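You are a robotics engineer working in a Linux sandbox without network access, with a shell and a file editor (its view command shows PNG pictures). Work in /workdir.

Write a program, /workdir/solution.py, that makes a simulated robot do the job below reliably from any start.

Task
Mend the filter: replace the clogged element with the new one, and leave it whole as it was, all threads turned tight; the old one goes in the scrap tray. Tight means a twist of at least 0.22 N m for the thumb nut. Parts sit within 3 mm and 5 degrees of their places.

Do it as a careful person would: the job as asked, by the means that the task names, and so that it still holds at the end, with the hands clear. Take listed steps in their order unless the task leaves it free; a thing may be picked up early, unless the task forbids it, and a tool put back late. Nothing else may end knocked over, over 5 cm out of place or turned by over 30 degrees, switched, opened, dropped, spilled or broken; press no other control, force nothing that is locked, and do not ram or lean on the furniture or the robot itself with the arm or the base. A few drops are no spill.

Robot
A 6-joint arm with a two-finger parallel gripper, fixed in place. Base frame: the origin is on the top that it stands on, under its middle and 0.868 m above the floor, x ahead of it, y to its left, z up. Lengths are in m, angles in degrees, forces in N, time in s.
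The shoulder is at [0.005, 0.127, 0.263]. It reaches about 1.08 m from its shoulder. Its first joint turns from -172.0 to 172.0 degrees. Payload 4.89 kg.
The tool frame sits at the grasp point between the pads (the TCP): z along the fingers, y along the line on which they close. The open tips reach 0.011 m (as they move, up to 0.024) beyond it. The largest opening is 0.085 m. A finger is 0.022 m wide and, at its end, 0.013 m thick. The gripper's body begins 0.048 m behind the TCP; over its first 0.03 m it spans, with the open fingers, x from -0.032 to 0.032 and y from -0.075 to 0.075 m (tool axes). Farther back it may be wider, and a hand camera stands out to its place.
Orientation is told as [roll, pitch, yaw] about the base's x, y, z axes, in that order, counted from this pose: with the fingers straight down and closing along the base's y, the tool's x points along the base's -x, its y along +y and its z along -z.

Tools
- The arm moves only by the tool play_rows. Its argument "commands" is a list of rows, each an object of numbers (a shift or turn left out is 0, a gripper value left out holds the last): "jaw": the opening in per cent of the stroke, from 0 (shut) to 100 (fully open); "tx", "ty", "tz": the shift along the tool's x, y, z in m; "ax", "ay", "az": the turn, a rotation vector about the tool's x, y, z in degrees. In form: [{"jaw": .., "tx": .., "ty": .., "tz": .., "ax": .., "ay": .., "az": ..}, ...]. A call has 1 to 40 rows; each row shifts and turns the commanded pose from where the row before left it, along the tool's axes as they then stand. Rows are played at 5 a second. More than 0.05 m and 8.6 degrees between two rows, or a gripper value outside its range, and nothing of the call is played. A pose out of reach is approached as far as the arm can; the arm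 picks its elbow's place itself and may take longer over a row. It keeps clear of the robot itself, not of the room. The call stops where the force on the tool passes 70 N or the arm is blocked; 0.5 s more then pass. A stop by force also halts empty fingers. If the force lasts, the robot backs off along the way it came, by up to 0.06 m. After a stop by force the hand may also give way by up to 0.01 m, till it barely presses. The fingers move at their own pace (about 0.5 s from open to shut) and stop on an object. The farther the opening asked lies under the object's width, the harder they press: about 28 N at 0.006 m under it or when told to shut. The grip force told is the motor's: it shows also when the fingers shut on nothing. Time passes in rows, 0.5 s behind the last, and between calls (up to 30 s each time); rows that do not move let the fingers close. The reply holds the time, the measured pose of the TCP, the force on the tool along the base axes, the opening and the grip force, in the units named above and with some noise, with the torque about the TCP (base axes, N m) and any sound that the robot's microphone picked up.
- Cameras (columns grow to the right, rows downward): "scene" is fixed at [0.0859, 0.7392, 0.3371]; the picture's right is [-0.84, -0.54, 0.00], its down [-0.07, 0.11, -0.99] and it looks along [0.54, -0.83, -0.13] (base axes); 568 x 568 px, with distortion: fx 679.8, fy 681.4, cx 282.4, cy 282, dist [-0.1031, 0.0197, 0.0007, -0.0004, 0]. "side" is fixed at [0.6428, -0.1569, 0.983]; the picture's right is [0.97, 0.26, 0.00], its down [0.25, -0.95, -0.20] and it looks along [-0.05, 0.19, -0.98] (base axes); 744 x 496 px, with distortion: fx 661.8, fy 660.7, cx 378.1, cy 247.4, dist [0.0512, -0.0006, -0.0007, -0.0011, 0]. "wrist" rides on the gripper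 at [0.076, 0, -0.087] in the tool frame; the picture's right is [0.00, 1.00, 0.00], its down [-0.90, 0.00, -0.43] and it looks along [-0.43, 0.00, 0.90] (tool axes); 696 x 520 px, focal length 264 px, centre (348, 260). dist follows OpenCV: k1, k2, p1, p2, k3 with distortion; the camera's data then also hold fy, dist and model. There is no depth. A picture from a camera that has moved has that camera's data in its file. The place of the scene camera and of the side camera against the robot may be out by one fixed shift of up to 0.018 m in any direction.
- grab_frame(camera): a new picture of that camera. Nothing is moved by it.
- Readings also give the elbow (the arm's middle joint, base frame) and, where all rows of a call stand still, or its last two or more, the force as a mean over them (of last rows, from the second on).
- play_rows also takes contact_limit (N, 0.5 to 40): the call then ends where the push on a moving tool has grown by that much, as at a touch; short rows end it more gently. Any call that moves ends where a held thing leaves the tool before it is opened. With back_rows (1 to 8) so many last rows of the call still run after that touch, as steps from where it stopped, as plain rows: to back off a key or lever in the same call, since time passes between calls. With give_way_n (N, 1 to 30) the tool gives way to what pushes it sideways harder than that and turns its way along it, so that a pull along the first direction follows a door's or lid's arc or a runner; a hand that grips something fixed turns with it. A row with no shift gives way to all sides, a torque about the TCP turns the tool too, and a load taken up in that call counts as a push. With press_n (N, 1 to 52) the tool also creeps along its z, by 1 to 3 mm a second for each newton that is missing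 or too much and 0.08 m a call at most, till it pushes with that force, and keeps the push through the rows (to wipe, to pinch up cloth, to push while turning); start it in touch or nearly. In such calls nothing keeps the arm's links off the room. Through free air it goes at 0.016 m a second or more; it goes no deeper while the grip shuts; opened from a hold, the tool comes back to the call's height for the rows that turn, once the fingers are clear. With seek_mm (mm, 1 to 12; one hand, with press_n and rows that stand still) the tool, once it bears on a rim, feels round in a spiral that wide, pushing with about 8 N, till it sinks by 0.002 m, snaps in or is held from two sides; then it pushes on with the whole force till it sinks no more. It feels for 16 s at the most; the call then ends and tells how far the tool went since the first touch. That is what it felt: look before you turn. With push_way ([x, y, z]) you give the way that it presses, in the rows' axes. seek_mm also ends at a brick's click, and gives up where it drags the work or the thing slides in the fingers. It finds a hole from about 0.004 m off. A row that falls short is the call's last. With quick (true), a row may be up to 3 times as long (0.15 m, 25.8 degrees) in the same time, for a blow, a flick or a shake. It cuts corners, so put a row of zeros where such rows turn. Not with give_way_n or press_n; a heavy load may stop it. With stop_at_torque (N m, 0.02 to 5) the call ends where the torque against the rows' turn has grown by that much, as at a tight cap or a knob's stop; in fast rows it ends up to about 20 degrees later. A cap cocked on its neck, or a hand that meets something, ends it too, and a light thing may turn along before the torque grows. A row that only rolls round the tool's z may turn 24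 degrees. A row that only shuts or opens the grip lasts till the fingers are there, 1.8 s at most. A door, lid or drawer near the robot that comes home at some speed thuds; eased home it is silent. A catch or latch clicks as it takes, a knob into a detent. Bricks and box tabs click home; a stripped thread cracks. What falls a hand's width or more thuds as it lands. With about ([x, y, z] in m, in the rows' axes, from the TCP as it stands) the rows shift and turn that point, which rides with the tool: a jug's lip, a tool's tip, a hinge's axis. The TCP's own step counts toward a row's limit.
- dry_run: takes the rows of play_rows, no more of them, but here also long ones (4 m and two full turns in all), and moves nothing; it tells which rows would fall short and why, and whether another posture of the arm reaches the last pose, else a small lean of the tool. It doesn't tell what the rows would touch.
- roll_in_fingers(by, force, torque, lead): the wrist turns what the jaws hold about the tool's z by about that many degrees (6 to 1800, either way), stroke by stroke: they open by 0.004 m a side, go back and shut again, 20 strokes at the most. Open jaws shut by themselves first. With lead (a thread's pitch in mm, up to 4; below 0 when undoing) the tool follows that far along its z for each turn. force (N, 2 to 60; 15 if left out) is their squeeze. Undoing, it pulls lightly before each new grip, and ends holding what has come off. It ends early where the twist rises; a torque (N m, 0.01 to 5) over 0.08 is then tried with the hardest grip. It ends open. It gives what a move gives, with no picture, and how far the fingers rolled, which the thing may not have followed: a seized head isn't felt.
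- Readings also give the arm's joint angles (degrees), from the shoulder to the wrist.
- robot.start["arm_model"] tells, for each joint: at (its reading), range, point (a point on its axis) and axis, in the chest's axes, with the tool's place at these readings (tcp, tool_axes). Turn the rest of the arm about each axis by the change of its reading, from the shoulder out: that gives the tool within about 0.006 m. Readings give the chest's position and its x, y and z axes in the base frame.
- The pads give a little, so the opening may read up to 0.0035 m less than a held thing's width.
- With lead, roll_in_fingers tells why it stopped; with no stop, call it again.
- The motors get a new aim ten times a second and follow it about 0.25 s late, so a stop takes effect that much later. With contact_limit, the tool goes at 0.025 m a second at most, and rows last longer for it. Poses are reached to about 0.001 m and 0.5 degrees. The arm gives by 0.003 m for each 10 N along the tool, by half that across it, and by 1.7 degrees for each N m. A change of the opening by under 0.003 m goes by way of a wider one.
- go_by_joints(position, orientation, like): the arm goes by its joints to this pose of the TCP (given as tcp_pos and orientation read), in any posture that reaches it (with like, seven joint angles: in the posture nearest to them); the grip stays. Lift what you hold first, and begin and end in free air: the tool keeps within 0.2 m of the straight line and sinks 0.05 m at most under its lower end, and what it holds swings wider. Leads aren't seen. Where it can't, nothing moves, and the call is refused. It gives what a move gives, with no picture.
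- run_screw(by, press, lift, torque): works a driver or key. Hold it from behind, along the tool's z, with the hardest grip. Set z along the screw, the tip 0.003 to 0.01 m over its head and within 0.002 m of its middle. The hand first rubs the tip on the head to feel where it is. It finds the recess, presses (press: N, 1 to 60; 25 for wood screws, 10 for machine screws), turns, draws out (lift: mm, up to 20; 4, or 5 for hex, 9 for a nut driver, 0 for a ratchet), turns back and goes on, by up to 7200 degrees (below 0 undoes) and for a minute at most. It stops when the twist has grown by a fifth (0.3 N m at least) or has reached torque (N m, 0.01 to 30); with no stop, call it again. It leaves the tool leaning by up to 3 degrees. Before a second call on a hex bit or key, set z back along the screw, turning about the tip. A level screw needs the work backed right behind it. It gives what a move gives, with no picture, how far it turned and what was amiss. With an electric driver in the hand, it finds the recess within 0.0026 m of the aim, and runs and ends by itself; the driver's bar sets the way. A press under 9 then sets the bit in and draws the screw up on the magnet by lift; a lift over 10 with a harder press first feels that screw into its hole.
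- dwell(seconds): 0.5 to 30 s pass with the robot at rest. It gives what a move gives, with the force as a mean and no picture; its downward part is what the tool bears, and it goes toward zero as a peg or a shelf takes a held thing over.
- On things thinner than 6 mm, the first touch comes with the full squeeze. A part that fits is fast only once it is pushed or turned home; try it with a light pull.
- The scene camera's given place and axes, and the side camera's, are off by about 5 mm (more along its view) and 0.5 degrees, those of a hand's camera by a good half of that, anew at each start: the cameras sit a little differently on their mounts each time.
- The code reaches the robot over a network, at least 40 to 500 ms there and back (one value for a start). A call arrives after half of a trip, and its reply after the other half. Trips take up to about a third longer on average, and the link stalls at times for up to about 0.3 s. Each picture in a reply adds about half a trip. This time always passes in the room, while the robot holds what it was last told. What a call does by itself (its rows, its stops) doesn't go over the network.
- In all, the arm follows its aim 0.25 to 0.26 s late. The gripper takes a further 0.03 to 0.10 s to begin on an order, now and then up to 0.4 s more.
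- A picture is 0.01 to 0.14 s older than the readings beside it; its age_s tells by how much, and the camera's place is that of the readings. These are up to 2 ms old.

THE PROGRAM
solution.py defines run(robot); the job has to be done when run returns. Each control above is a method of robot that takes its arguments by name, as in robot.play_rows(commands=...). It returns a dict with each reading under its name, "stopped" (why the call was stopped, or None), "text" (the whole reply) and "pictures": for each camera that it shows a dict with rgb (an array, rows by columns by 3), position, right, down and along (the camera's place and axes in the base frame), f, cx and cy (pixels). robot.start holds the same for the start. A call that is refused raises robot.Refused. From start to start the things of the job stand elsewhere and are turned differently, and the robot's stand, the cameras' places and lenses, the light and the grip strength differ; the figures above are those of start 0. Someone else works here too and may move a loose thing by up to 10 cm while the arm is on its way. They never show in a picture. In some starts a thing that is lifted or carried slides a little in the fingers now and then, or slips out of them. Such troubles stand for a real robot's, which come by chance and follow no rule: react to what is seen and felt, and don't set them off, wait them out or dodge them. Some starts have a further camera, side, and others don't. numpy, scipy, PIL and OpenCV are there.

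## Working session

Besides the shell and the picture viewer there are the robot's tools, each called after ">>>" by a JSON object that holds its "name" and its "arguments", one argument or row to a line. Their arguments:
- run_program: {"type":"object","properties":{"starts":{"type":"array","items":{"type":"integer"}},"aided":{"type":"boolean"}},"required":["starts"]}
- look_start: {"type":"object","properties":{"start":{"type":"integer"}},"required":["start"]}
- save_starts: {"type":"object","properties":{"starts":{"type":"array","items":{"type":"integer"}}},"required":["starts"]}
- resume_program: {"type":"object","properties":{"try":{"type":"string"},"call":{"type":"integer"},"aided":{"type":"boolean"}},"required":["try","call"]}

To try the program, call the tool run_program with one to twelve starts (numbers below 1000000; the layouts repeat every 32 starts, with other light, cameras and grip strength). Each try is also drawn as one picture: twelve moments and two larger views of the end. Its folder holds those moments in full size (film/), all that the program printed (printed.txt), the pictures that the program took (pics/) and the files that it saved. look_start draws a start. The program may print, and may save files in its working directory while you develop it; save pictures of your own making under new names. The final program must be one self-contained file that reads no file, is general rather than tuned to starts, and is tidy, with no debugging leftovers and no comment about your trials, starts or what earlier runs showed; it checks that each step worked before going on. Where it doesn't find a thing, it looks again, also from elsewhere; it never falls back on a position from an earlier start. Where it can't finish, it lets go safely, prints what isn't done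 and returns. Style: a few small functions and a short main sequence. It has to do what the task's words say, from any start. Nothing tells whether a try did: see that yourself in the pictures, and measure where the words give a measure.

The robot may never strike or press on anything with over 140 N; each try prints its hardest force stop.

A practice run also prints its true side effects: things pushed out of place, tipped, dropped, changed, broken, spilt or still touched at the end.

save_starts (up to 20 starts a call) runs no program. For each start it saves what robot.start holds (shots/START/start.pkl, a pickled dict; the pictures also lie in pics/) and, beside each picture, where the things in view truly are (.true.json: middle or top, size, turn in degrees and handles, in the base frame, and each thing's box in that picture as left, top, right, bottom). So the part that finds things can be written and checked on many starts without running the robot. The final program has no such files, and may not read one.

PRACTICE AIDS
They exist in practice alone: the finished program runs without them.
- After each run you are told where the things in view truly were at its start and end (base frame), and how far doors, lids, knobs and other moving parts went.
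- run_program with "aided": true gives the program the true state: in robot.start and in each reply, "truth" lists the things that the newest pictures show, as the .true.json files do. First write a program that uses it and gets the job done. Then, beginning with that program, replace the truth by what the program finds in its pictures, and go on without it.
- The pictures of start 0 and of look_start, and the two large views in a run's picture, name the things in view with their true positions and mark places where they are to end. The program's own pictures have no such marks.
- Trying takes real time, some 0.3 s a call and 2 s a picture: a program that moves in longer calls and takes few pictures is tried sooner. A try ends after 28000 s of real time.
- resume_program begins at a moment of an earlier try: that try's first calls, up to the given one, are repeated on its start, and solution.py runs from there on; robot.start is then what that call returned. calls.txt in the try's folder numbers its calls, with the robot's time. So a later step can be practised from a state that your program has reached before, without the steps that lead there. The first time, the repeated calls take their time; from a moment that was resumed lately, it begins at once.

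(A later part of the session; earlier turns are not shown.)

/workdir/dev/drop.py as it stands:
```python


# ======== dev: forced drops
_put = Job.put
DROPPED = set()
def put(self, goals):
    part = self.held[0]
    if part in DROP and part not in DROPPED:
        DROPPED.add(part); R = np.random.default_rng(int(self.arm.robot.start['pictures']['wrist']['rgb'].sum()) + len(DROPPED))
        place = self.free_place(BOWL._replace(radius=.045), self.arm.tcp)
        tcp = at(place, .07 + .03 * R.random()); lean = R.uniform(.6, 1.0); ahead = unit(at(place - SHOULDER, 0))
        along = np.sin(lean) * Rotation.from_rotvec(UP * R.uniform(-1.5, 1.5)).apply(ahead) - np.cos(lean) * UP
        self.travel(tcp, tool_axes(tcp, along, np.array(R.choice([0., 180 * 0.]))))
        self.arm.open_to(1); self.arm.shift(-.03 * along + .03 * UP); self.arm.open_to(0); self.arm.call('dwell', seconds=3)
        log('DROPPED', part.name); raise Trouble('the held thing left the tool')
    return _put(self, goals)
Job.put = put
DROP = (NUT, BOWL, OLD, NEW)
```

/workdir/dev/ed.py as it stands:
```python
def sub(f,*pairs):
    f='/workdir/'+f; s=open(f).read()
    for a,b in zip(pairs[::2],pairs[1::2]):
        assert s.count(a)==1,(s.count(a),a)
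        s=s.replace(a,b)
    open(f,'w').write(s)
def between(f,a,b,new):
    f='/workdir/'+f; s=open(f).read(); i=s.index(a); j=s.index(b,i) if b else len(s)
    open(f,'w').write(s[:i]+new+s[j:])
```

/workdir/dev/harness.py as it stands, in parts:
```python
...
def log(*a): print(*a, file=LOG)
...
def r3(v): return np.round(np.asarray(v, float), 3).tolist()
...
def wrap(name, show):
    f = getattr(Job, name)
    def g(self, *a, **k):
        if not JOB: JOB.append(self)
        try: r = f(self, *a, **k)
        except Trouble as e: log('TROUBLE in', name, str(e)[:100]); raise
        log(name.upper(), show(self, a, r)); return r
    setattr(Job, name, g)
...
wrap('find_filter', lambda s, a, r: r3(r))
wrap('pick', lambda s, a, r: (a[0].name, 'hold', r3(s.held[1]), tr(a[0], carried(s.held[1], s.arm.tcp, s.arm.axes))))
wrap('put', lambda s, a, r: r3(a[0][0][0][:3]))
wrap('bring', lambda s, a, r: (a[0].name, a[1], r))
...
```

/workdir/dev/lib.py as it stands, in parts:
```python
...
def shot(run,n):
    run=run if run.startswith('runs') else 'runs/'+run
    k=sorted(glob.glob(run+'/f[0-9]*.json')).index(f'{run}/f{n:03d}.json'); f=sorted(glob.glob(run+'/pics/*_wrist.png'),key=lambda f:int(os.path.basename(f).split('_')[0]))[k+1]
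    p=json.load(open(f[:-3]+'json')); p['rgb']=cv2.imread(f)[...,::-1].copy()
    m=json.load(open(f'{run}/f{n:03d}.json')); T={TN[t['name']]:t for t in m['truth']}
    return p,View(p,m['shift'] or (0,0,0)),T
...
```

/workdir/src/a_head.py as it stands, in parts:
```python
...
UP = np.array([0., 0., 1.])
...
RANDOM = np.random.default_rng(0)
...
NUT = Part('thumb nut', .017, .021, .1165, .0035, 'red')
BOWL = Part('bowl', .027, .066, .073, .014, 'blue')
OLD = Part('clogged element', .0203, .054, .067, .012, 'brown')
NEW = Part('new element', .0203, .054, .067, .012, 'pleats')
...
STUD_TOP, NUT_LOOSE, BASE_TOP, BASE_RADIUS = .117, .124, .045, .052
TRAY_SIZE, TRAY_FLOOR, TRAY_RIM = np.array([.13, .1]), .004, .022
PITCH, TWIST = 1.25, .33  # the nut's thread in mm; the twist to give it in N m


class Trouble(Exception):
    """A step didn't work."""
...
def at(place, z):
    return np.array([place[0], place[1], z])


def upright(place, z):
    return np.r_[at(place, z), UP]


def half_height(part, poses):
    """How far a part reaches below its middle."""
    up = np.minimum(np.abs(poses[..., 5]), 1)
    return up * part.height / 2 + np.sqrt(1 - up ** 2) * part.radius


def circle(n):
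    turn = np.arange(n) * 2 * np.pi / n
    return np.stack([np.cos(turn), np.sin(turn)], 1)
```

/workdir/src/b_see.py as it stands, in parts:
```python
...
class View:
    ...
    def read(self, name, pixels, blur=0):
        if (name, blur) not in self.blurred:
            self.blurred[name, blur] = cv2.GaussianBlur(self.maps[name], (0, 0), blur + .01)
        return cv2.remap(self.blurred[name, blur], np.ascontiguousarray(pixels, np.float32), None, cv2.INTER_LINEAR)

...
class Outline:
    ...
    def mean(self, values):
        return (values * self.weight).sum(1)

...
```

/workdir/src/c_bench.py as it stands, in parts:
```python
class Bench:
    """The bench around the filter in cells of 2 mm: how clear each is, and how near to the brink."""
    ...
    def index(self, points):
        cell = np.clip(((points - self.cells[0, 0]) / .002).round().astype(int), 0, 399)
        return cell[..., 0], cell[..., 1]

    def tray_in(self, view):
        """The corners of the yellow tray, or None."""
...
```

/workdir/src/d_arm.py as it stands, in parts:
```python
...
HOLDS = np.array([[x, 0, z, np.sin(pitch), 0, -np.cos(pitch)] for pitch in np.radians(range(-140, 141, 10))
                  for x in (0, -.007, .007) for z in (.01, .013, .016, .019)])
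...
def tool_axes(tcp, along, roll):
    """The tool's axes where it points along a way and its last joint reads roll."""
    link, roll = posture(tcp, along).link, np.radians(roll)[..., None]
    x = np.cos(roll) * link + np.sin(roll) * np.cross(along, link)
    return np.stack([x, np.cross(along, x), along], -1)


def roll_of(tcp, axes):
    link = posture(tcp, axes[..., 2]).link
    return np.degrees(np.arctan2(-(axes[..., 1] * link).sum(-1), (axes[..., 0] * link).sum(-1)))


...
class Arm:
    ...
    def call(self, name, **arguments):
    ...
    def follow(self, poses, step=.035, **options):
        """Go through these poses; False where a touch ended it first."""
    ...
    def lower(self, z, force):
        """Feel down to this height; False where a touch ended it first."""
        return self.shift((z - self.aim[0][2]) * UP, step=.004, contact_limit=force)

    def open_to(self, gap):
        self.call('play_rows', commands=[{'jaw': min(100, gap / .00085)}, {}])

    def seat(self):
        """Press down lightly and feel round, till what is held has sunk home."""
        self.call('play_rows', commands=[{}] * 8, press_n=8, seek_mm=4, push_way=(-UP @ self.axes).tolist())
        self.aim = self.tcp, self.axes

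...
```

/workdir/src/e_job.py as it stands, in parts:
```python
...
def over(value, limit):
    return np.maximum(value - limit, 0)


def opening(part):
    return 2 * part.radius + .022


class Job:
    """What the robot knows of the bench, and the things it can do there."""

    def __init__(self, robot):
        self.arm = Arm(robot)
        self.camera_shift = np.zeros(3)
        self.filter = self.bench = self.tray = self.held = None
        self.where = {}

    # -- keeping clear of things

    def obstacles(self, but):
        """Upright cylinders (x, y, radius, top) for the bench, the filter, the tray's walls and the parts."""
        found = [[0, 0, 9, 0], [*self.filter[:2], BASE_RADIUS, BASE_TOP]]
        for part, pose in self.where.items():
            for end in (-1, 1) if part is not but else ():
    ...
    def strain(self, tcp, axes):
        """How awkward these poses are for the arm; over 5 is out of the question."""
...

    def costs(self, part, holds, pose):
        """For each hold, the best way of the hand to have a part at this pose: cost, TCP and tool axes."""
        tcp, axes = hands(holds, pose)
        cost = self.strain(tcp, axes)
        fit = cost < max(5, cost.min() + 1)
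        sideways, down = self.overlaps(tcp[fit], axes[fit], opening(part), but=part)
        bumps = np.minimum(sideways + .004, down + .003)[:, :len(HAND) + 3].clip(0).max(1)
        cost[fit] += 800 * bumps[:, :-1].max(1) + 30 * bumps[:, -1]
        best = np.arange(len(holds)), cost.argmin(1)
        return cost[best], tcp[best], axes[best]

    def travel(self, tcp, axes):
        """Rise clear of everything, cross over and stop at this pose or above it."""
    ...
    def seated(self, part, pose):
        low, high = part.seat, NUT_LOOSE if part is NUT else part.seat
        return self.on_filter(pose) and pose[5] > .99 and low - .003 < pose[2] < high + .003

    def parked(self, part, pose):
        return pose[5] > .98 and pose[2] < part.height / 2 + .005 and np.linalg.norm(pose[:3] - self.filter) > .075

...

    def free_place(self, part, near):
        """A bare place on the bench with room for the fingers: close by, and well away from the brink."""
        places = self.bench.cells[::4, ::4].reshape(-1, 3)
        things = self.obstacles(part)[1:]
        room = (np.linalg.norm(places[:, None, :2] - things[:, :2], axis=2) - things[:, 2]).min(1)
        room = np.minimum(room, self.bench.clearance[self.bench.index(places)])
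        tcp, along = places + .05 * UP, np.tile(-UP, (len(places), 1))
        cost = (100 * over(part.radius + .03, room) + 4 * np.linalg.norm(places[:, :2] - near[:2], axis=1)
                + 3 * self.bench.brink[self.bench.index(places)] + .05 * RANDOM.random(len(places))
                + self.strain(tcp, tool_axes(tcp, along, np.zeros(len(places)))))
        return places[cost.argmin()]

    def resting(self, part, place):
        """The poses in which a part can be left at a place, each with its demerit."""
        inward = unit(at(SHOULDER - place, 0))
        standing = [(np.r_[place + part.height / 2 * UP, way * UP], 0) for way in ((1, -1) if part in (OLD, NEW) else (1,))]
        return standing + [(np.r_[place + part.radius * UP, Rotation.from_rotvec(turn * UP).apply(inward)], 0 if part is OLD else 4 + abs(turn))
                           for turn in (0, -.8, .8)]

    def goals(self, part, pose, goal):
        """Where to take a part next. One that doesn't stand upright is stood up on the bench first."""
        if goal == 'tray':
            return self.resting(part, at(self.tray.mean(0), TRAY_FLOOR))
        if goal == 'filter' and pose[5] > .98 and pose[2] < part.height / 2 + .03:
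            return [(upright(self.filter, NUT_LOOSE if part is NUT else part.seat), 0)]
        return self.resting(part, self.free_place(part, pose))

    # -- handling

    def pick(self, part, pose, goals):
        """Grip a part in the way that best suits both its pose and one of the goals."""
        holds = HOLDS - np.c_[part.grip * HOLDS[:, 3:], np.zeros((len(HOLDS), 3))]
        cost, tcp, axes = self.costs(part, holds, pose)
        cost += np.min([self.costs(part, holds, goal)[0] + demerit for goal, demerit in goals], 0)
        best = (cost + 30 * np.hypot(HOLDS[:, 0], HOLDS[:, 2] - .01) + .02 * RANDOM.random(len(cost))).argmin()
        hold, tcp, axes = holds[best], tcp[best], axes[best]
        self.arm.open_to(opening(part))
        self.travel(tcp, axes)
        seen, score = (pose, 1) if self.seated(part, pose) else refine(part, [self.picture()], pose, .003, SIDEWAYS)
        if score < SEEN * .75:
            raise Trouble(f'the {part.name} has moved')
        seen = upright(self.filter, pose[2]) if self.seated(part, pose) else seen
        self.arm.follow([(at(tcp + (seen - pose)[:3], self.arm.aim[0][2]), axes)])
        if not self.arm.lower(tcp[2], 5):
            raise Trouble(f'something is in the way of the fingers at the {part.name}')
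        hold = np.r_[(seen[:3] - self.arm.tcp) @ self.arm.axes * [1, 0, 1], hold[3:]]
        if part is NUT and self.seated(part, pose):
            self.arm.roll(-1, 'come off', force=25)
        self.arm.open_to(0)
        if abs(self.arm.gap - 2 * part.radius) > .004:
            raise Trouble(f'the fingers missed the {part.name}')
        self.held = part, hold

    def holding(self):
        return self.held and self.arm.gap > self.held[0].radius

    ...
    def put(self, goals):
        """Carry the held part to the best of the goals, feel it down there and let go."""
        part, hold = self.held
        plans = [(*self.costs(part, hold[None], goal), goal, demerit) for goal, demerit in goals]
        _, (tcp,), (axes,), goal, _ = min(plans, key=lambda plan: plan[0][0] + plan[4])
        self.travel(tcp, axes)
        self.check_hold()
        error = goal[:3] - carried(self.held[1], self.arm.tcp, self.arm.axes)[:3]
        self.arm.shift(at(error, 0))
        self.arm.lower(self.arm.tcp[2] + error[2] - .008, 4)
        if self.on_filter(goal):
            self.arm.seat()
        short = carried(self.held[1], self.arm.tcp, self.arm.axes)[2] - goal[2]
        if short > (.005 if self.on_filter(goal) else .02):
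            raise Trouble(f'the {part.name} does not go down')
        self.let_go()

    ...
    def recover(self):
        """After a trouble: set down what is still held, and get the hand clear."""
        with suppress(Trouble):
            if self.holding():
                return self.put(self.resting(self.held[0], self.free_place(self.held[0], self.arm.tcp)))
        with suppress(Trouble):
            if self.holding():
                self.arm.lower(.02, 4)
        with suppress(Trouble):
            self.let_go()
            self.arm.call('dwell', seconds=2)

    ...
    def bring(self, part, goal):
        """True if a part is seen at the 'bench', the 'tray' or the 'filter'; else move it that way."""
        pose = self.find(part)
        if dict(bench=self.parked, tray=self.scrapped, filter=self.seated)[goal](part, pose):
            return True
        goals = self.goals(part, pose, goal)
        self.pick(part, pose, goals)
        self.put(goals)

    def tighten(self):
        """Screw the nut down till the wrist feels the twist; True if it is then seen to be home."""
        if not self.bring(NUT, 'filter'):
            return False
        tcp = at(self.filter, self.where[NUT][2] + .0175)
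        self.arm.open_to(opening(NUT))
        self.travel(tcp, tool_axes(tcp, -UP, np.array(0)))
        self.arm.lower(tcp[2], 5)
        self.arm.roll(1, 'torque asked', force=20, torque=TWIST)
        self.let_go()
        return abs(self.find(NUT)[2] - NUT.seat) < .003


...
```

View /tmp/v.png

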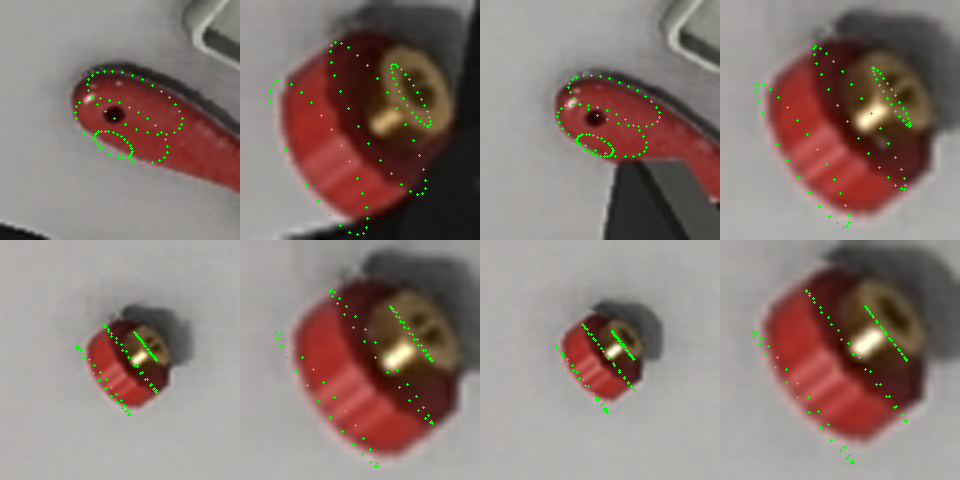

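```bash
cd /workdir; cat > /tmp/e1.py <<'EOF'
exec(open('/workdir/dev/ed.py').read())
sub('src/e_job.py', '''        cost[fit] += 800 * bumps[:, :-1].max(1) + 30 * bumps[:, -1]
''', '''        cost[fit] += 800 * bumps[:, :-1].max(1) + 30 * bumps[:, -1]
        cost[~fit] += 100
''', '''    def costs(self, part, holds, pose):
        """For each hold, the best way of the hand to have a part at this pose: cost, TCP and tool axes."""
''', '''    def costs(self, part, pose, holds=None):
        """For each hold, the best way of the hand to have a part at this pose: cost, TCP and tool axes."""
        holds = holds_of(part) if holds is None else holds
''')
between('src/e_job.py', "    def free_place(self", "    # -- handling", '''    def free_places(self, part, near, count):
        """Bare places on the bench with room for the fingers, close by and well away from the brink, and their costs."""
        places = self.bench.cells[::4, ::4].reshape(-1, 3)
        things = self.obstacles(part)[1:]
        room = (np.linalg.norm(places[:, None, :2] - things[:, :2], axis=2) - things[:, 2]).min(1)
        room = np.minimum(room, self.bench.clearance[self.bench.index(places)])
        tcp, along = places + .05 * UP, np.tile(-UP, (len(places), 1))
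        cost = (100 * over(part.radius + .03, room) + 4 * np.linalg.norm(places[:, :2] - near[:2], axis=1)
                + 3 * self.bench.brink[self.bench.index(places)] + .05 * RANDOM.random(len(places))
                + self.strain(tcp, tool_axes(tcp, along, np.zeros(len(places)))))
        for _ in range(count):
            best = cost.argmin()
            yield places[best], cost[best]
            cost += 100 * (np.linalg.norm(places - places[best], axis=1) < .05)

    def on_bench(self, part, near):
        """Poses to leave a part in, each with a demerit: the cost of its place and of the moves left to stand it up."""
        places, dear = zip(*self.free_places(part, near, 4))
        poses = np.vstack([attitudes(part, place) for place in places])
        dear = np.repeat(dear, len(poses) // len(places))
        cost = np.array([self.costs(part, pose)[0] for pose in poses])
        left = dear + np.where(is_upright(part, poses), 0, 1e3)
        for _ in range(2):
            left = np.minimum(left, dear + 1 + (cost + (cost + left[:, None]).min(0)).min(1))
        return list(zip(poses, left))

    def goals(self, part, pose, goal):
        """Where to take a part next. One that doesn't stand upright is stood up on the bench first."""
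        if goal == 'tray':
            return [(pose, 0) for pose in attitudes(part, at(self.tray.mean(0), TRAY_FLOOR))]
        if goal == 'filter' and is_upright(part, pose) and pose[2] < part.height / 2 + .03:
            return [(upright(self.filter, NUT_LOOSE if part is NUT else part.seat), 0)]
        return self.on_bench(part, pose)

''')
sub('src/e_job.py', '''        holds = HOLDS - np.c_[part.grip * HOLDS[:, 3:], np.zeros((len(HOLDS), 3))]
        cost, tcp, axes = self.costs(part, holds, pose)
        cost += np.min([self.costs(part, holds, goal)[0] + demerit for goal, demerit in goals], 0)
''', '''        cost, tcp, axes = self.costs(part, pose)
        cost += np.min([self.costs(part, goal)[0] + demerit for goal, demerit in goals], 0)
''', "hold, tcp, axes = holds[best], tcp[best], axes[best]", "hold, tcp, axes = holds_of(part)[best], tcp[best], axes[best]",
"        if not self.arm.lower(tcp[2], 5):\n", "        if not self.arm.lower(tcp[2], 5) and self.arm.tcp[2] > tcp[2] + .004:\n",
"self.costs(part, hold[None], goal)", "self.costs(part, goal, hold[None])",
"self.put(self.resting(self.held[0], self.free_place(self.held[0], self.arm.tcp)))", "self.put(self.on_bench(self.held[0], self.arm.tcp))",
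"return pose[5] > .98 and pose[2] < part.height", "return is_upright(part, pose) and pose[2] < part.height",
'''        hold = np.r_[(seen[:3] - self.arm.tcp) @ self.arm.axes * [1, 0, 1], hold[3:]]
        if part is NUT and self.seated(part, pose):
            self.arm.roll(-1, 'come off', force=25)
''', '''        hold = np.r_[(seen[:3] - self.arm.tcp) @ self.arm.axes * [1, 0, 1], hold[3:]]
''', '''    def holding(self):''', '''    def screw(self, way, until, **options):
        """Turn the nut stroke by stroke, with the fingers kept level with it, till that stops for the reason given."""
        height, roll = self.where[NUT][2], 0
        self.arm.open_to(opening(NUT))
        for _ in range(6):
            tcp = at(self.filter, np.clip(height, NUT.seat, NUT_LOOSE) + NUT_DEPTH)
            if self.arm.tcp[2] > tcp[2] + .02:
                self.travel(tcp, tool_axes(tcp, -UP, np.array(0)))
            self.arm.follow([(tcp, tool_axes(tcp, -UP, roll_of(*self.arm.aim)))], step=.004, contact_limit=8)
            stopped = self.arm.feel('roll_in_fingers', by=1800 * way, lead=PITCH * way, **options)
            if stopped:
                break
            height -= self.arm.reply['fingers rolled'] / 360 * PITCH / 1000
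        if until not in stopped:
            raise Trouble(stopped or 'the thumb nut turns without end')

    def unscrew(self):
        self.screw(-1, 'come off', force=25)
        self.held = NUT, np.array([0, 0, NUT_DEPTH + .003, 0, 0, -1])

    def holding(self):''',
'''        self.pick(part, pose, goals)
        self.put(goals)
''', '''        if part is NUT and self.seated(part, pose):
            self.unscrew()
        else:
            self.pick(part, pose, goals)
        self.put(goals)
''', '''        tcp = at(self.filter, self.where[NUT][2] + .0175)
        self.arm.open_to(opening(NUT))
        self.travel(tcp, tool_axes(tcp, -UP, np.array(0)))
        self.arm.lower(tcp[2], 5)
        self.arm.roll(1, 'torque asked', force=20, torque=TWIST)
''', '''        self.screw(1, 'torque asked', force=20, torque=TWIST)
''', "height, roll = self.where[NUT][2], 0", "height = self.where[NUT][2]",
'''def opening(part):
    return 2 * part.radius + .022
''', '''def opening(part):
    return 2 * part.radius + .022


def holds_of(part):
    return HOLDS - np.c_[part.grip * HOLDS[:, 3:], np.zeros((len(HOLDS), 3))]


def is_upright(part, poses):
    """An element is the same either way up."""
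    return (np.abs(poses[..., 5]) if part in (OLD, NEW) else poses[..., 5]) > .98


def attitudes(part, place):
    """The poses in which a part can rest at a place: upright, upside down, and lying in eight directions."""
    poses = np.c_[np.tile(place, (10, 1)), np.vstack([UP, -UP, np.c_[circle(8), np.zeros(8)]])]
    poses[:, 2] += half_height(part, poses)
    return poses
''')
between('src/d_arm.py', "    def seat(self", None, '''    def feel(self, name, **arguments):
        """A call in which the hand finds its own way; tells why it stopped."""
        stopped = self.call(name, **arguments)
        self.aim = self.tcp, self.axes
        return stopped

    def seat(self):
        """Press down lightly and feel round, till what is held has sunk home."""
        self.feel('play_rows', commands=[{}] * 8, press_n=8, seek_mm=4, push_way=(-UP @ self.axes).tolist())
''')
sub('src/a_head.py', "PITCH, TWIST = 1.25, .33  # the nut's thread in mm; the twist to give it in N m", "PITCH, TWIST = 1.25, .33  # the nut's thread in mm; the twist to give it in N m\nNUT_DEPTH = .015  # how far beyond the TCP the nut's middle is while it is turned")
sub('dev/drop.py', "self.free_place(BOWL._replace(radius=.045), self.arm.tcp)", "next(self.free_places(BOWL._replace(radius=.045), self.arm.tcp, 1))[0]")
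sub('dev/harness.py', "wrap('put', lambda s, a, r: r3(a[0][0][0][:3]))", "wrap('put', lambda s, a, r: (r3(s.where[LAST[0]]), s.arm.reply['orientation']))\nLAST = []\nwrap('unscrew', lambda s, a, r: (LAST.insert(0, NUT),))",
 "wrap('pick', lambda s, a, r: (a[0].name, 'hold',", "wrap('pick', lambda s, a, r: (LAST.insert(0, a[0]) or a[0].name, s.arm.reply['orientation'], 'hold',")
EOF
python /tmp/e1.py; dev/build.sh dev/harness.py dev/drop.py; python - <<'EOF'
exec(open('/workdir/dev/lib.py').read())
# planner dry test on start 48's bench
S=[shot('015_start48',n) for n in (14,16)]
J=Job.__new__(Job); J.filter=np.array([.8,.015,0]); J.bench=Bench(J.filter,[s[1] for s in S]); J.tray=J.bench.tray_in(S[0][1]); J.held=None
if J.tray is None: J.tray=J.bench.tray_in(S[1][1])
J.where={BOWL:upright(J.filter,.073),NEW:upright(J.filter,.067),OLD:upright([.634,.012],.031)}
pose=np.array([.926,.13,.0105,0,0,-1.]); t=time.time()
for i in range(3):
    J.where[NUT]=pose
    goals=J.goals(NUT,pose,'filter'); cost,tcp,axes=J.costs(NUT,pose); c0=cost.copy()
    G=np.array([J.costs(NUT,g)[0]+d for g,d in goals]); cost=cost+G.min(0)+30*np.hypot(HOLDS[:,0],HOLDS[:,2]-.01); b=cost.argmin(); g=G[:,b].argmin()
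    c,t2,a2=J.costs(NUT,goals[g][0],holds_of(NUT)[b:b+1])
    print(np.round(HOLDS[b],3),'pick',round(c0[b],2),np.round(axes[b][:,2],2),round(float(roll_of(tcp[b],axes[b]))),'put',round(c[0],2),np.round(a2[0][:,2],2),round(float(roll_of(t2[0],a2[0]))),np.round(goals[g][0],3),round(goals[g][1],2),round(time.time()-t,1))
    pose=goals[g][0]
EOF
```

```text
860 solution.py
[-0.007  0.     0.019 -0.766  0.     0.643] pick 1.14 [-0.    0.77 -0.64] 70 put 1.01 [-0.    0.64 -0.77] -106 [0.92  0.119 0.017 0.    1.    0.   ] 5.27 2.3
[ 0.    0.    0.01  1.    0.   -0.  ] pick 0.18 [-0. -0. -1.] 89 put 0.0 [ 0. -0. -1.] -2 [ 0.92   0.111  0.017 -1.     0.     0.   ] 3.77 4.4
[-0.007  0.     0.019  0.766  0.    -0.643] pick 1.05 [ 0.64 -0.   -0.77] -2 put 1.13 [ 0.    0.77 -0.64] 67 [0.92  0.103 0.01  0.    0.    1.   ] 0.26 6.2
```

>>> {"name": "run_program", "arguments": {
  "starts": [64,80,65,69],
  "aided": true
}}

```text
start 64: the program ran to its end; ended at 927 s after 286 calls; force stops 0; side effects: none; picture: runs/016_start64/film.png
truly, at the start (base frame, m): element middle [0.543, 0.018, 0.027], turned 57.0 degrees; filter bowl middle [0.7, -0.015, 0.073], turned -180.0 degrees; thumb nut middle [0.7, -0.015, 0.116], turned -180.0 degrees; clogged element middle [0.7, -0.015, 0.067], turned -180.0 degrees; scrap tray top [0.87, -0.01, 0.004], turned -180.0 degrees; gauge lift lever middle [0.492, -0.421, 0.148], turned to -0.0 degrees (shut 0.0, open 50.0); gauge plunger middle [0.54, -0.44, 0.069], slid to -0.0 (shut 0.0, open 0.026); sanding block middle [0.5, -0.23, 0.015], turned -176.0 degrees; sponge middle [0.34, -0.23, 0.016]; bench scale tare button middle [0.265, -0.374, 0.019], slid to -0.0 (shut 0.0, open 0.002); bench scale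 middle [0.32, -0.46, 0.009], turned -180.0 degrees; chip brush middle [0.655, -0.275, 0.008], turned -90.0 degrees; engraving bit middle [0.754, -0.46, 0.032], turned -180.0 degrees; emergency stop middle [0.717, -0.601, 0.1], slid to 0.0 (shut 0.0, open 0.008)
truly, at the end (base frame, m): element middle [0.7, -0.016, 0.067], turned -15.0 degrees; filter bowl middle [0.7, -0.016, 0.073], turned -140.0 degrees; thumb nut middle [0.7, -0.015, 0.116], turned 97.0 degrees; clogged element middle [0.864, -0.007, 0.031], turned 127.0 degrees; scrap tray top [0.87, -0.01, 0.004], turned 180.0 degrees; scrap tray middle [0.87, -0.01, 0.011], turned 180.0 degrees; outfeed tray middle [0.81, -0.25, 0.007], turned 180.0 degrees; engraved plate middle [0.885, -0.25, 0.008], turned -179.0 degrees; black plate middle [1.016, -0.25, 0.008], turned -179.0 degrees; chip brush middle [0.655, -0.275, 0.008], turned -90.0 degrees; top tool cabinet drawer middle [0.715, -0.041, -0.169], slid to 0.0 (shut 0.0, open 0.375); black plate middle [1.09, -0.25, 0.008], turned 178.0 degrees; infeed tray middle [1.09, -0.25, 0.007], turned -180.0 degrees; sanding block middle [0.5, -0.23, 0.015], turned -176.0 degrees; black plate middle [1.165, -0.25, 0.008], turned -179.0 degrees; second tool cabinet drawer middle [0.715, -0.041, -0.268], slid to 0.0 (shut 0.0, open 0.375)
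truly, parts that move: gauge lift lever turns from 0 (shut) to 50 (open) degrees: -0 at the start, -0 to -0 on the way, -0 at the end; gauge plunger slides from 0 (shut) to 26 (open) mm: -0 at the start, -0 to -0 on the way, -0 at the end; bench scale tare button slides from 0 (shut) to 2 (open) mm: -0 at the start, -0 to -0 on the way, -0 at the end; emergency stop slides from 0 (shut) to 8 (open) mm: 0 at the start, 0 to 0 on the way, 0 at the end; top tool cabinet drawer slides from 0 (shut) to 375 (open) mm: 0 at the start, 0 to 0 on the way, 0 at the end; second tool cabinet drawer slides from 0 (shut) to 375 (open) mm: 0 at the start, 0 to 0 on the way, 0 at the end; third tool cabinet drawer slides from 0 (shut) to 375 (open) mm: 0 at the start, 0 to 0 on the way, 0 at the end
Trying again: the held thing left the tool
Trying again: the held thing left the tool
Trying again: the bowl has moved
Trying again: the held thing left the tool
Trying again: something is in the way of the fingers at the clogged element
Trying again: the held thing left the tool
Trying again: the new element does not go down
The filter is mended.

start 80: the program ran to its end; ended at 596 s after 221 calls; force stops 0; side effects: pressed on guard with the arm or base; picture: runs/016_start80/film.png
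truly, at the start (base frame, m): element middle [1.01, -0.006, 0.027], turned -109.0 degrees; filter bowl middle [0.8, 0.015, 0.073], turned 0.0 degrees; thumb nut middle [0.8, 0.015, 0.116], turned 0.0 degrees; clogged element middle [0.8, 0.015, 0.067], turned 0.0 degrees; scrap tray top [0.63, 0.01, 0.004], turned 0.0 degrees; scrap tray middle [0.63, 0.01, 0.011], turned 0.0 degrees
truly, at the end (base frame, m): element middle [0.499, 0.011, 0.027], turned -99.0 degrees; filter bowl middle [0.877, 0.113, 0.033], turned -98.0 degrees; thumb nut middle [0.921, -0.007, 0.011], turned -129.0 degrees; clogged element middle [0.629, 0.01, 0.024], turned -180.0 degrees; scrap tray top [0.63, 0.01, 0.004], turned 0.0 degrees; scrap tray middle [0.63, 0.01, 0.011], turned 0.0 degrees; black plate middle [0.484, 0.25, 0.008], turned 0.0 degrees; black plate middle [0.41, 0.25, 0.008], turned -2.0 degrees; infeed tray middle [0.41, 0.25, 0.007], turned 0.0 degrees; black plate middle [0.335, 0.25, 0.008], turned 1.0 degrees; engraved plate middle [0.615, 0.25, 0.008], turned 1.0 degrees; outfeed tray middle [0.69, 0.25, 0.007], turned 0.0 degrees
truly, parts that move: top tool cabinet drawer slides from 0 (shut) to 375 (open) mm: 0 at the start, 0 to 0 on the way, 0 at the end; second tool cabinet drawer slides from 0 (shut) to 375 (open) mm: 0 at the start, 0 to 0 on the way, 0 at the end; gauge lift lever turns from 0 (shut) to 50 (open) degrees: -0 at the start, -0 to -0 on the way, -0 at the end; gauge plunger slides from 0 (shut) to 26 (open) mm: -0 at the start, -0 to -0 on the way, -0 at the end; third tool cabinet drawer slides from 0 (shut) to 375 (open) mm: 0 at the start, 0 to 0 on the way, 0 at the end; bench scale tare button slides from 0 (shut) to 2 (open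) mm: -0 at the start, -0 to -0 on the way, -0 at the end
Trying again: the held thing left the tool
Trying again: the held thing left the tool
Trying again: stopped in row 2: the arm was blocked (upper arm on something outside); the commanded pose is now the measured one
Trying again: stopped in row 3: the arm was blocked; the commanded pose is now the measured one
Trying again: stopped in row 3: the arm was blocked (upper arm on something outside); the commanded pose is now the measured one
Trying again: stopped in row 3: the arm was blocked (upper arm on something outside); the commanded pose is now the measured one
Trying again: stopped in row 3: the arm was blocked (upper arm on something outside); the commanded pose is now the measured one
Trying again: stopped in row 4: the arm was blocked; the commanded pose is now the measured one
Trying again: stopped in row 4: the arm was blocked; the commanded pose is now the measured one
Trying again: the held thing left the tool
Trying again: stopped in row 2: the arm was blocked; the commanded pose is now the measured one
Trying again: stopped in row 2: the arm was blocked (upper arm on something outside); the commanded pose is now the measured one
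Trying again: stopped in row 2: the arm was blocked (upper arm on something outside); the commanded pose is now the measured one
Trying again: stopped in row 2: the arm was blocked; the commanded pose is now the measured one
Trying again: stopped in row 2: the arm was blocked (upper arm on something outside); the commanded pose is now the measured one
Trying again: stopped in row 3: the arm was blocked; the commanded pose is now the measured one
Trying again: stopped in row 7: the arm was blocked (upper arm on something outside); the commanded pose is now the measured one
Trying again: stopped in row 3: the arm was blocked (upper arm on something outside); the commanded pose is now the measured one
Trying again: stopped in row 3: the arm was blocked (upper arm on something outside); the commanded pose is now the measured one
Stopped: too many attempts. Not done: fitting the new element, fitting the bowl, fitting and tightening the nut, checking the scrap tray

start 65: the program ran to its end; ended at 826 s after 241 calls; force stops 0; side effects: none; picture: runs/016_start65/film.png
truly, at the start (base frame, m): element middle [0.455, -0.414, 0.027], turned -95.0 degrees; filter bowl middle [0.484, -0.506, 0.073], turned 135.0 degrees; thumb nut middle [0.484, -0.506, 0.116], turned 135.0 degrees; clogged element middle [0.484, -0.506, 0.067], turned 135.0 degrees; scrap tray top [0.608, -0.622, 0.004], turned 135.0 degrees
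truly, at the end (base frame, m): element middle [0.485, -0.505, 0.067], turned -143.0 degrees; filter bowl middle [0.485, -0.506, 0.073], turned 79.0 degrees; thumb nut middle [0.484, -0.506, 0.116], turned -52.0 degrees; clogged element middle [0.605, -0.622, 0.031], turned 122.0 degrees; scrap tray top [0.608, -0.622, 0.004], turned 135.0 degrees; scrap tray middle [0.608, -0.622, 0.011], turned 135.0 degrees; outfeed tray middle [0.396, -0.75, 0.007], turned 135.0 degrees; engraved plate middle [0.449, -0.803, 0.008], turned 136.0 degrees; black plate middle [0.542, -0.895, 0.008], turned 135.0 degrees; chip brush middle [0.269, -0.658, 0.008], turned -135.0 degrees; top tool cabinet drawer middle [0.476, -0.535, -0.169], slid to 0.0 (shut 0.0, open 0.375); black plate middle [0.594, -0.948, 0.008], turned 133.0 degrees; infeed tray middle [0.594, -0.948, 0.007], turned 135.0 degrees; sanding block middle [0.191, -0.516, 0.015], turned 139.0 degrees; black plate middle [0.647, -1.001, 0.008], turned 136.0 degrees; second tool cabinet drawer middle [0.476, -0.535, -0.268], slid to 0.0 (shut 0.0, open 0.375)
truly, parts that move: top tool cabinet drawer slides from 0 (shut) to 375 (open) mm: 0 at the start, 0 to 0 on the way, 0 at the end; second tool cabinet drawer slides from 0 (shut) to 375 (open) mm: 0 at the start, 0 to 0 on the way, 0 at the end; gauge lift lever turns from 0 (shut) to 50 (open) degrees: -0 at the start, -0 to -0 on the way, -0 at the end; gauge plunger slides from 0 (shut) to 26 (open) mm: -0 at the start, -0 to -0 on the way, -0 at the end; bench scale tare button slides from 0 (shut) to 2 (open) mm: -0 at the start, -0 to -0 on the way, -0 at the end; third tool cabinet drawer slides from 0 (shut) to 375 (open) mm: 0 at the start, 0 to 0 on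 the way, 0 at the end
Trying again: the held thing left the tool
Trying again: the held thing left the tool
Trying again: the held thing left the tool
Trying again: the held thing left the tool
The filter is mended.

start 69: the program ran to its end; ended at 948 s after 263 calls; force stops 0; side effects: none; picture: runs/016_start69/film.png
truly, at the start (base frame, m): element middle [0.567, -0.491, 0.027], turned -49.0 degrees; filter bowl middle [0.484, -0.506, 0.073], turned 135.0 degrees; thumb nut middle [0.484, -0.506, 0.116], turned 135.0 degrees; clogged element middle [0.484, -0.506, 0.067], turned 135.0 degrees; scrap tray top [0.608, -0.622, 0.004], turned 135.0 degrees; gauge lift lever middle [0.05, -0.646, 0.148], turned to -0.0 degrees (shut 0.0, open 50.0); sanding block middle [0.191, -0.516, 0.015], turned 139.0 degrees; sponge middle [0.078, -0.403, 0.016]; gauge plunger middle [0.071, -0.693, 0.069], slid to -0.0 (shut 0.0, open 0.026); chip brush middle [0.269, -0.658, 0.008], turned -135.0 degrees
truly, at the end (base frame, m): element middle [0.484, -0.506, 0.067], turned -153.0 degrees; filter bowl middle [0.484, -0.505, 0.073], turned 53.0 degrees; thumb nut middle [0.484, -0.506, 0.116], turned -74.0 degrees; clogged element middle [0.602, -0.62, 0.024], turned 135.0 degrees; scrap tray top [0.608, -0.622, 0.004], turned 135.0 degrees; scrap tray middle [0.608, -0.622, 0.011], turned 135.0 degrees; engraved plate middle [0.449, -0.803, 0.008], turned 136.0 degrees; outfeed tray middle [0.396, -0.75, 0.007], turned 135.0 degrees; black plate middle [0.542, -0.895, 0.008], turned 136.0 degrees; top tool cabinet drawer middle [0.476, -0.535, -0.169], slid to 0.0 (shut 0.0, open 0.375); chip brush middle [0.269, -0.658, 0.008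], turned -135.0 degrees; black plate middle [0.594, -0.948, 0.008], turned 133.0 degrees; infeed tray middle [0.594, -0.948, 0.007], turned 135.0 degrees; sanding block middle [0.191, -0.516, 0.015], turned 139.0 degrees; black plate middle [0.647, -1.001, 0.008], turned 136.0 degrees
truly, parts that move: gauge lift lever turns from 0 (shut) to 50 (open) degrees: -0 at the start, -0 to -0 on the way, -0 at the end; gauge plunger slides from 0 (shut) to 26 (open) mm: -0 at the start, -0 to -0 on the way, -0 at the end; top tool cabinet drawer slides from 0 (shut) to 375 (open) mm: 0 at the start, 0 to 0 on the way, 0 at the end; bench scale tare button slides from 0 (shut) to 2 (open) mm: -0 at the start, -0 to -0 on the way, -0 at the end; second tool cabinet drawer slides from 0 (shut) to 375 (open) mm: 0 at the start, 0 to 0 on the way, 0 at the end
Trying again: the held thing left the tool
Trying again: the held thing left the tool
Trying again: the held thing left the tool
Trying again: the held thing left the tool
Trying again: the fingers missed the thumb nut
The filter is mended.
```

```bash
cd /workdir; cat > dev/ev.sh <<'EOF'
#!/bin/bash
# events of a run, short
grep -v '^ ' /workdir/runs/$1/log.txt | grep -vE 'spot_filter|calibrate|TROUBLE in (bring|tighten)|BRING.*None|FIND_F' | sed -E 's/thumb nut/nut/; s/clogged element/old/; s/new element/new/; s/; the commanded.*//; s/[][(),'"'"']//g; s/-0\.0 /0 /g; s/ 0\.0 / 0 /g; s/ 0\.0 / 0 /g; s/0\././g' | cut -c1-${2:-130}
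EOF
chmod +x dev/ev.sh; dev/ev.sh 016_start80 | sed -n '1,200p' | head -60; grep -E '^ .*blocked' runs/016_start80/log.txt | cut -c1-130 | head -12
```

```text
SPOT new 14 16 1.011 -.007 .027 0 0 1.0 1.01 err 1.2 -.8 0 tilt 0/0 6s
SURVEY .8 .015 0 shift 1.7 5.2 1.7 err .4 0 .5 tilt 0/0
SPOT nut 18 20 .801 .014 .116 0 0 1.0 .96 err .5 -.8 -.2 tilt 0/0 2s
UNSCREW None
DROPPED nut
SPOT nut 39 41 .906 -.006 .017 -.569 -.822 0 .75 err -.3 -1.2 0 tilt 90/90 5s
SPOT nut 43 45 .906 -.005 .017 -.564 -.826 0 .84 err -.3 -.4 0 tilt 90/90 6s
FIT pick nut 48 .5 -.3 0 .74 err .2 -.7 0 tilt 90/90
PICK nut -22.6 47.6 -141.4 hold -.003 0 .024 -.643 0 -.766 err -.2 .2 .8 tilt 90/90
FIT check_hold nut 53 0 5.6 2.9 .43 err .5 4.6 1.2 tilt 0/1
PUT .921 -.001 .012 -.004 -.002 1.0 .5 -39.7 -9.0
SPOT nut 60 62 .923 -.007 .01 0 0 1.0 .88 err 2.2 -.1 -.5 tilt 0/0 6s
BRING nut bench True
SPOT bowl 64 66 .8 .015 .073 0 0 1.0 .41 err .2 .5 -.4 tilt 0/0 1s
PICK bowl -.1 0 -15.1 hold 0 0 .025 0 0 -1.0 err -1.2 .1 -.9 tilt 0/0
DROPPED bowl
SPOT bowl 82 84 .872 .155 .027 -.671 -.741 0 .93 err 1.0 .4 0 tilt 90/90 3s
SPOT bowl 86 88 .871 .155 .027 -.671 -.742 0 .83 err .4 .1 0 tilt 90/90 2s
FIT pick bowl 91 .8 1.2 0 .91 err 1.2 1.3 0 tilt 90/90
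PICK bowl 19.4 38.7 -119.8 hold .003 0 .025 -.766 0 -.643 err 0 .7 .6 tilt 90/90
FIT check_hold bowl 96 2.8 -.8 -.2 .81 err 3.6 -.7 -.4 tilt 0/1
PUT .879 .112 .032 -.004 -.001 1.0 .1 -5.2 -15.2
SPOT bowl 103 105 .877 .113 .033 0 0 1.0 .69 err 0 -.1 0 tilt 0/0 4s
BRING bowl bench True
SPOT old 107 109 .8 .015 .066 0 0 1.0 .51 err -.4 -.1 -1.0 tilt 0/0 3s
PICK old 0 -.2 -15.3 hold 0 0 .023 0 0 -1.0 err .3 .4 -.6 tilt 0/0
TROUBLE in put stopped in row 3: the arm was blocked
SPOT old 143 145 .453 .007 .02 .978 -.208 0 .52 err -.2 -.3 .3 tilt 90/90 4s
SPOT old 147 149 .454 .007 .02 -.976 .218 0 .58 err 1.1 -.4 .3 tilt 90/90 4s
FIT pick old 157 1.1 -.3 0 .63 err 2.2 -.8 .3 tilt 90/90
PICK old .3 .1 -12.6 hold -.01 0 .011 1.0 0 0 err 2.3 -.6 .6 tilt 90/90
FIT check_hold old 162 0 3.0 2.7 .47 err 0 -.1 2.1 tilt 90/90
PUT .63 .011 .026 -.005 1.0 0 0 -.2 -9.0
SPOT old 169 171 .632 .011 .02 -.002 1.0 0 .46 err 2.8 1.0 -3.7 tilt 90/90 3s
BRING old tray True
SPOT new 174 176 1.011 -.007 .027 0 0 1.0 .88 err 1.1 -1.0 0 tilt 0/0 3s
FIT pick new 179 1.2 1.5 0 .58 err 2.3 .5 0 tilt 0/0
PICK new -.1 -2.0 -14.8 hold .003 0 .021 -.342 0 -.94 err .9 -1.4 .1 tilt 0/0
DROPPED new
 118 play  2 t 421.1 [0.4678, 0.0472, 0.1208] [-40.7, -41.0, 8.9] F [-0.1, -0.6, 0.5] -0.01 gap 0.085 j [10.2, 41.5, 1.3]   stoppe
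 119 play  11 t 424.1 [0.4685, 0.0459, 0.1211] [-39.2, -39.5, 7.9] F [-0.2, 0.2, -0.1] 0.01 gap 0.085 j [9.5, 39.4, 1.6]   stopped
 122 play  4 t 432.8 [0.4784, 0.0377, 0.1227] [-39.0, -39.5, 7.4] F [0.4, -1.1, -0.2] -0.02 gap 0.0626 j [7.5, 39.0, -0.1]   stopp
 124 play  13 t 435.3 [0.4763, 0.0365, 0.1245] [-36.2, -38.8, 5.0] F [-0.9, 0.8, 0.3] -0.01 gap 0.085 j [6.8, 36.3, 1.8]   stopped
 126 play  1 t 437.2 [0.4756, 0.0346, 0.1252] [-36.3, -38.6, 4.7] F [0.2, 0.0, 0.2] -0.01 gap 0.085 j [6.5, 36.0, 1.8]   stopped i
 127 play  13 t 438.2 [0.4774, 0.0348, 0.1223] [-35.8, -38.1, 3.9] F [0.1, -0.9, -0.2] 0.0 gap 0.085 j [6.3, 35.7, 2.3]   stopped 
 129 play  1 t 440.1 [0.4762, 0.0311, 0.1221] [-35.7, -37.9, 3.8] F [0.4, 0.0, 0.2] -0.02 gap 0.085 j [6.1, 35.4, 2.3]   stopped i
 130 play  13 t 441.2 [0.4756, 0.0292, 0.1226] [-35.4, -37.5, 3.1] F [-0.4, -0.5, 0.2] 0.0 gap 0.085 j [5.7, 34.9, 2.6]   stopped 
 132 play  1 t 443.0 [0.4747, 0.0282, 0.1213] [-35.3, -37.0, 2.8] F [0.5, -0.3, 0.3] -0.01 gap 0.085 j [5.5, 34.8, 2.7]   stopped 
 133 play  13 t 444.1 [0.4736, 0.0268, 0.1206] [-34.8, -36.6, 2.1] F [-0.2, 0.5, -0.9] 0.0 gap 0.085 j [5.0, 34.1, 2.9]   stopped 
 135 play  1 t 446.8 [0.4794, 0.0136, 0.1207] [-34.9, -35.9, 1.5] F [-0.4, -0.4, 0.0] -0.03 gap 0.085 j [2.9, 33.8, 1.5]   stopped
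 136 play  13 t 448.0 [0.4782, 0.0165, 0.1222] [-31.7, -35.1, -1.9] F [0.6, -0.2, 0.1] 0.03 gap 0.085 j [2.4, 30.6, 4.1]   stopped
```

```bash
cd /workdir; dev/ev.sh 016_start64 | sed -n '4,200p' | grep -v 'BRING'; echo; dev/ev.sh 016_start69 | sed -n '4,200p' | grep -E 'nut|TROUB|DROP'
```

```text
UNSCREW None
DROPPED nut
SPOT nut 40 42 .572 -.046 .01 0 0 1.0 .93 err -.2 -1.2 -.5 tilt 0/0 5s
SPOT nut 44 46 .572 -.045 .01 0 0 1.0 .92 err -.5 -.3 -.5 tilt 0/0 7s
SPOT bowl 48 50 .701 -.016 .071 0 0 1.0 .36 err .9 -1.1 -2.0 tilt 0/0 2s
PICK bowl 0 .1 -15.1 hold 0 0 .023 0 0 -1.0 err .3 0 -1.7 tilt 0/0
DROPPED bowl
SPOT bowl 66 68 .49 -.127 .033 0 0 1.0 .56 err .6 -.8 0 tilt 0/0 2s
SPOT bowl 70 72 .49 -.127 .033 0 0 -1.0 .59 err 1.0 -1.1 0 tilt 180/0 3s
FIT pick bowl 75 -8.7 11.7 0 .01 err 57.3 23.6 0 tilt 180/0
TROUBLE in pick the bowl has moved
SPOT bowl 80 82 .423 -.139 .033 0 0 1.0 .46 err -1.3 -.2 0 tilt 0/0 3s
SPOT bowl 84 86 .424 -.14 .033 0 0 1.0 .71 err .4 -.9 0 tilt 0/0 3s
SPOT old 88 90 .7 -.017 .067 0 0 1.0 .69 err .5 -2.1 -.4 tilt 0/0 4s
PICK old .1 -.2 -15.1 hold .001 0 .022 0 0 -1.0 err .5 .6 .1 tilt 0/0
DROPPED old
SPOT old 107 109 .515 -.043 .026 -.049 .027 .998 .64 err 1.3 -.5 -.5 tilt 3/0 4s
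SPOT old 111 113 .514 -.043 .026 -.023 .017 1.0 .64 err .4 0 -1.0 tilt 2/0 7s
FIT pick old 121 1.7 -.1 0 .59 err 2.1 0 -1.0 tilt 2/0
TROUBLE in pick something is in the way of the fingers at the old
SPOT old 128 130 .516 -.043 .028 -.065 -.012 .998 .49 err 1.8 -.3 .9 tilt 4/0 4s
FIT pick old 138 .7 -.1 0 .5 err 2.5 -.4 .9 tilt 4/0
PICK old -.3 -3.7 11.4 hold 0 0 .023 0 0 -1.0 err 1.7 -.2 1.2 tilt 4/0
FIT check_hold old 143 -1.7 .5 -1.5 .46 err 1.2 -.5 -.3 tilt 0/4
PUT .869 -.007 .032 .003 -.003 1.0 .1 .2 -14.9
SPOT old 150 152 .864 -.008 .032 -.038 .022 .999 .63 err -.5 -.7 1.4 tilt 3/0 4s
SPOT new 155 157 .544 .02 .027 0 0 1.0 .76 err .1 -.9 0 tilt 0/0 4s
FIT pick new 160 1.1 -.8 0 .84 err 1.3 -1.7 0 tilt 0/0
PICK new -.1 0 -15.0 hold 0 0 .023 0 0 -1.0 err 1.3 .2 .3 tilt 0/0
DROPPED new
SPOT new 174 176 .515 -.012 .027 0 0 1.0 .89 err .1 .1 0 tilt 0/0 4s
SPOT new 178 180 .515 -.013 .027 0 0 1.0 .81 err .2 -1.0 0 tilt 0/0 5s
FIT pick new 183 1.0 .8 0 .9 err 1.2 -.1 0 tilt 0/0
PICK new .4 -6.5 35.8 hold .012 0 .014 0 0 -1.0 err 1.2 .6 .3 tilt 7/0
FIT check_hold new 188 7.4 -2.3 -5.2 .53 err 7.4 -2.4 -4.4 tilt 3/5
TROUBLE in put the new does not go down
FIT check_hold new 193 -1.0 .6 5.3 .5 err 5.2 -3.7 -.9 tilt 0/6
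PUT .622 -.098 .028 -.001 .002 1.0 -.1 -.1 -29.8
SPOT new 200 202 .614 -.094 .027 0 0 1.0 .69 err -.5 -.3 0 tilt 0/0 5s
FIT pick new 205 1.1 -.3 0 .88 err .7 -.6 0 tilt 0/0
PICK new -.1 0 -29.8 hold -.001 0 .022 0 0 -1.0 err 1.3 -.6 .3 tilt 0/0
FIT check_hold new 210 -5.2 1.4 5.2 .38 err -2.8 2.0 6.0 tilt 0/0
PUT .696 -.015 .071 .006 .002 1.0 -.2 .3 -15.5
SPOT new 218 220 .7 -.016 .068 0 0 1.0 .65 err 0 .1 1.4 tilt 0/0 2s
SPOT bowl 222 224 .423 -.14 .033 0 0 1.0 .71 err -1.1 -1.2 0 tilt 0/0 2s
FIT pick bowl 227 .5 -.3 0 .81 err -.7 -1.5 0 tilt 0/0
PICK bowl .3 0 -45.1 hold -.001 0 .022 0 0 -1.0 err .1 -.7 .3 tilt 0/0
FIT check_hold bowl 232 -.9 .2 1.0 .48 err 1.4 -.5 1.6 tilt 0/0
PUT .701 -.016 .073 -.001 -.003 1.0 -.1 .2 -14.4
SPOT bowl 240 242 .7 -.017 .074 0 0 1.0 .45 err -.2 -.8 .5 tilt 0/0 2s
SPOT nut 244 246 .573 -.047 .01 0 0 1.0 .89 err .6 -1.9 -.5 tilt 0/0 4s
FIT pick nut 249 -.1 -.3 0 .87 err .5 -2.2 -.5 tilt 0/0
PICK nut -.1 .1 -15.0 hold -.001 0 .018 0 0 -1.0 err .8 -.2 -.4 tilt 0/4
FIT check_hold nut 254 1.1 -.3 .8 .62 err 1.1 -.6 -.2 tilt 0/4
PUT .702 -.015 .122 -.001 -.005 1.0 .3 0 -15.1
TIGHTEN False
SPOT nut 262 264 .7 -.016 .125 0 0 1.0 .92 err .2 -.6 .8 tilt 0/0 2s
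SPOT nut 277 279 .7 -.016 .117 0 0 1.0 .95 err -.2 -1.2 1.0 tilt 0/0 2s
TIGHTEN True
SPOT old 281 283 .865 -.008 .032 -.035 -.004 .999 .53 err .8 -.5 .6 tilt 2/0 4s

DROPPED nut
SPOT nut 39 41 .397 -.503 .01 0 0 1.0 .94 err -2.3 -1.8 -3.5 tilt 0/42 4s
SPOT nut 43 45 .397 -.501 .01 0 0 1.0 .95 err -2.3 -.1 -3.5 tilt 0/42 4s
BRING nut bench True
DROPPED bowl
DROPPED old
DROPPED new
SPOT nut 190 192 .398 -.501 .01 0 0 1.0 .85 err -1.2 .1 -3.5 tilt 0/42 5s
FIT pick nut 195 -2.9 -1.0 0 .8 err -4.1 -.9 -3.5 tilt 0/42
TROUBLE in pick the fingers missed the nut
SPOT nut 204 206 .394 -.498 .017 -.735 .678 0 .82 err 1.6 -1.6 0 tilt 90/90 4s
FIT pick nut 209 1.7 -1.9 0 .75 err 3.2 -3.5 0 tilt 90/90
PICK nut -.1 -5.0 -42.8 hold -.002 0 .02 .643 0 -.766 err 2.4 -3.3 .1 tilt 90/90
FIT check_hold nut 214 -.1 -.1 5.1 .73 err -.2 -.8 .2 tilt 0/1
SPOT nut 221 223 .379 -.489 .01 0 0 1.0 .89 err -.2 -1.4 -.5 tilt 0/0 4s
FIT pick nut 226 0 1.3 0 .87 err -.2 -.1 -.5 tilt 0/0
PICK nut .1 .1 -6.0 hold 0 0 .015 0 0 -1.0 err -.5 .3 -.3 tilt 0/1
FIT check_hold nut 231 .2 -.4 2.2 .55 err 1.1 -.8 .8 tilt 0/1
SPOT nut 239 241 .485 -.506 .123 0 0 1.0 .96 err 1.3 -1.0 -1.2 tilt 0/0 3s
BRING nut filter True
SPOT nut 254 256 .484 -.506 .118 0 0 1.0 .97 err .3 .5 1.8 tilt 0/0 2s
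```

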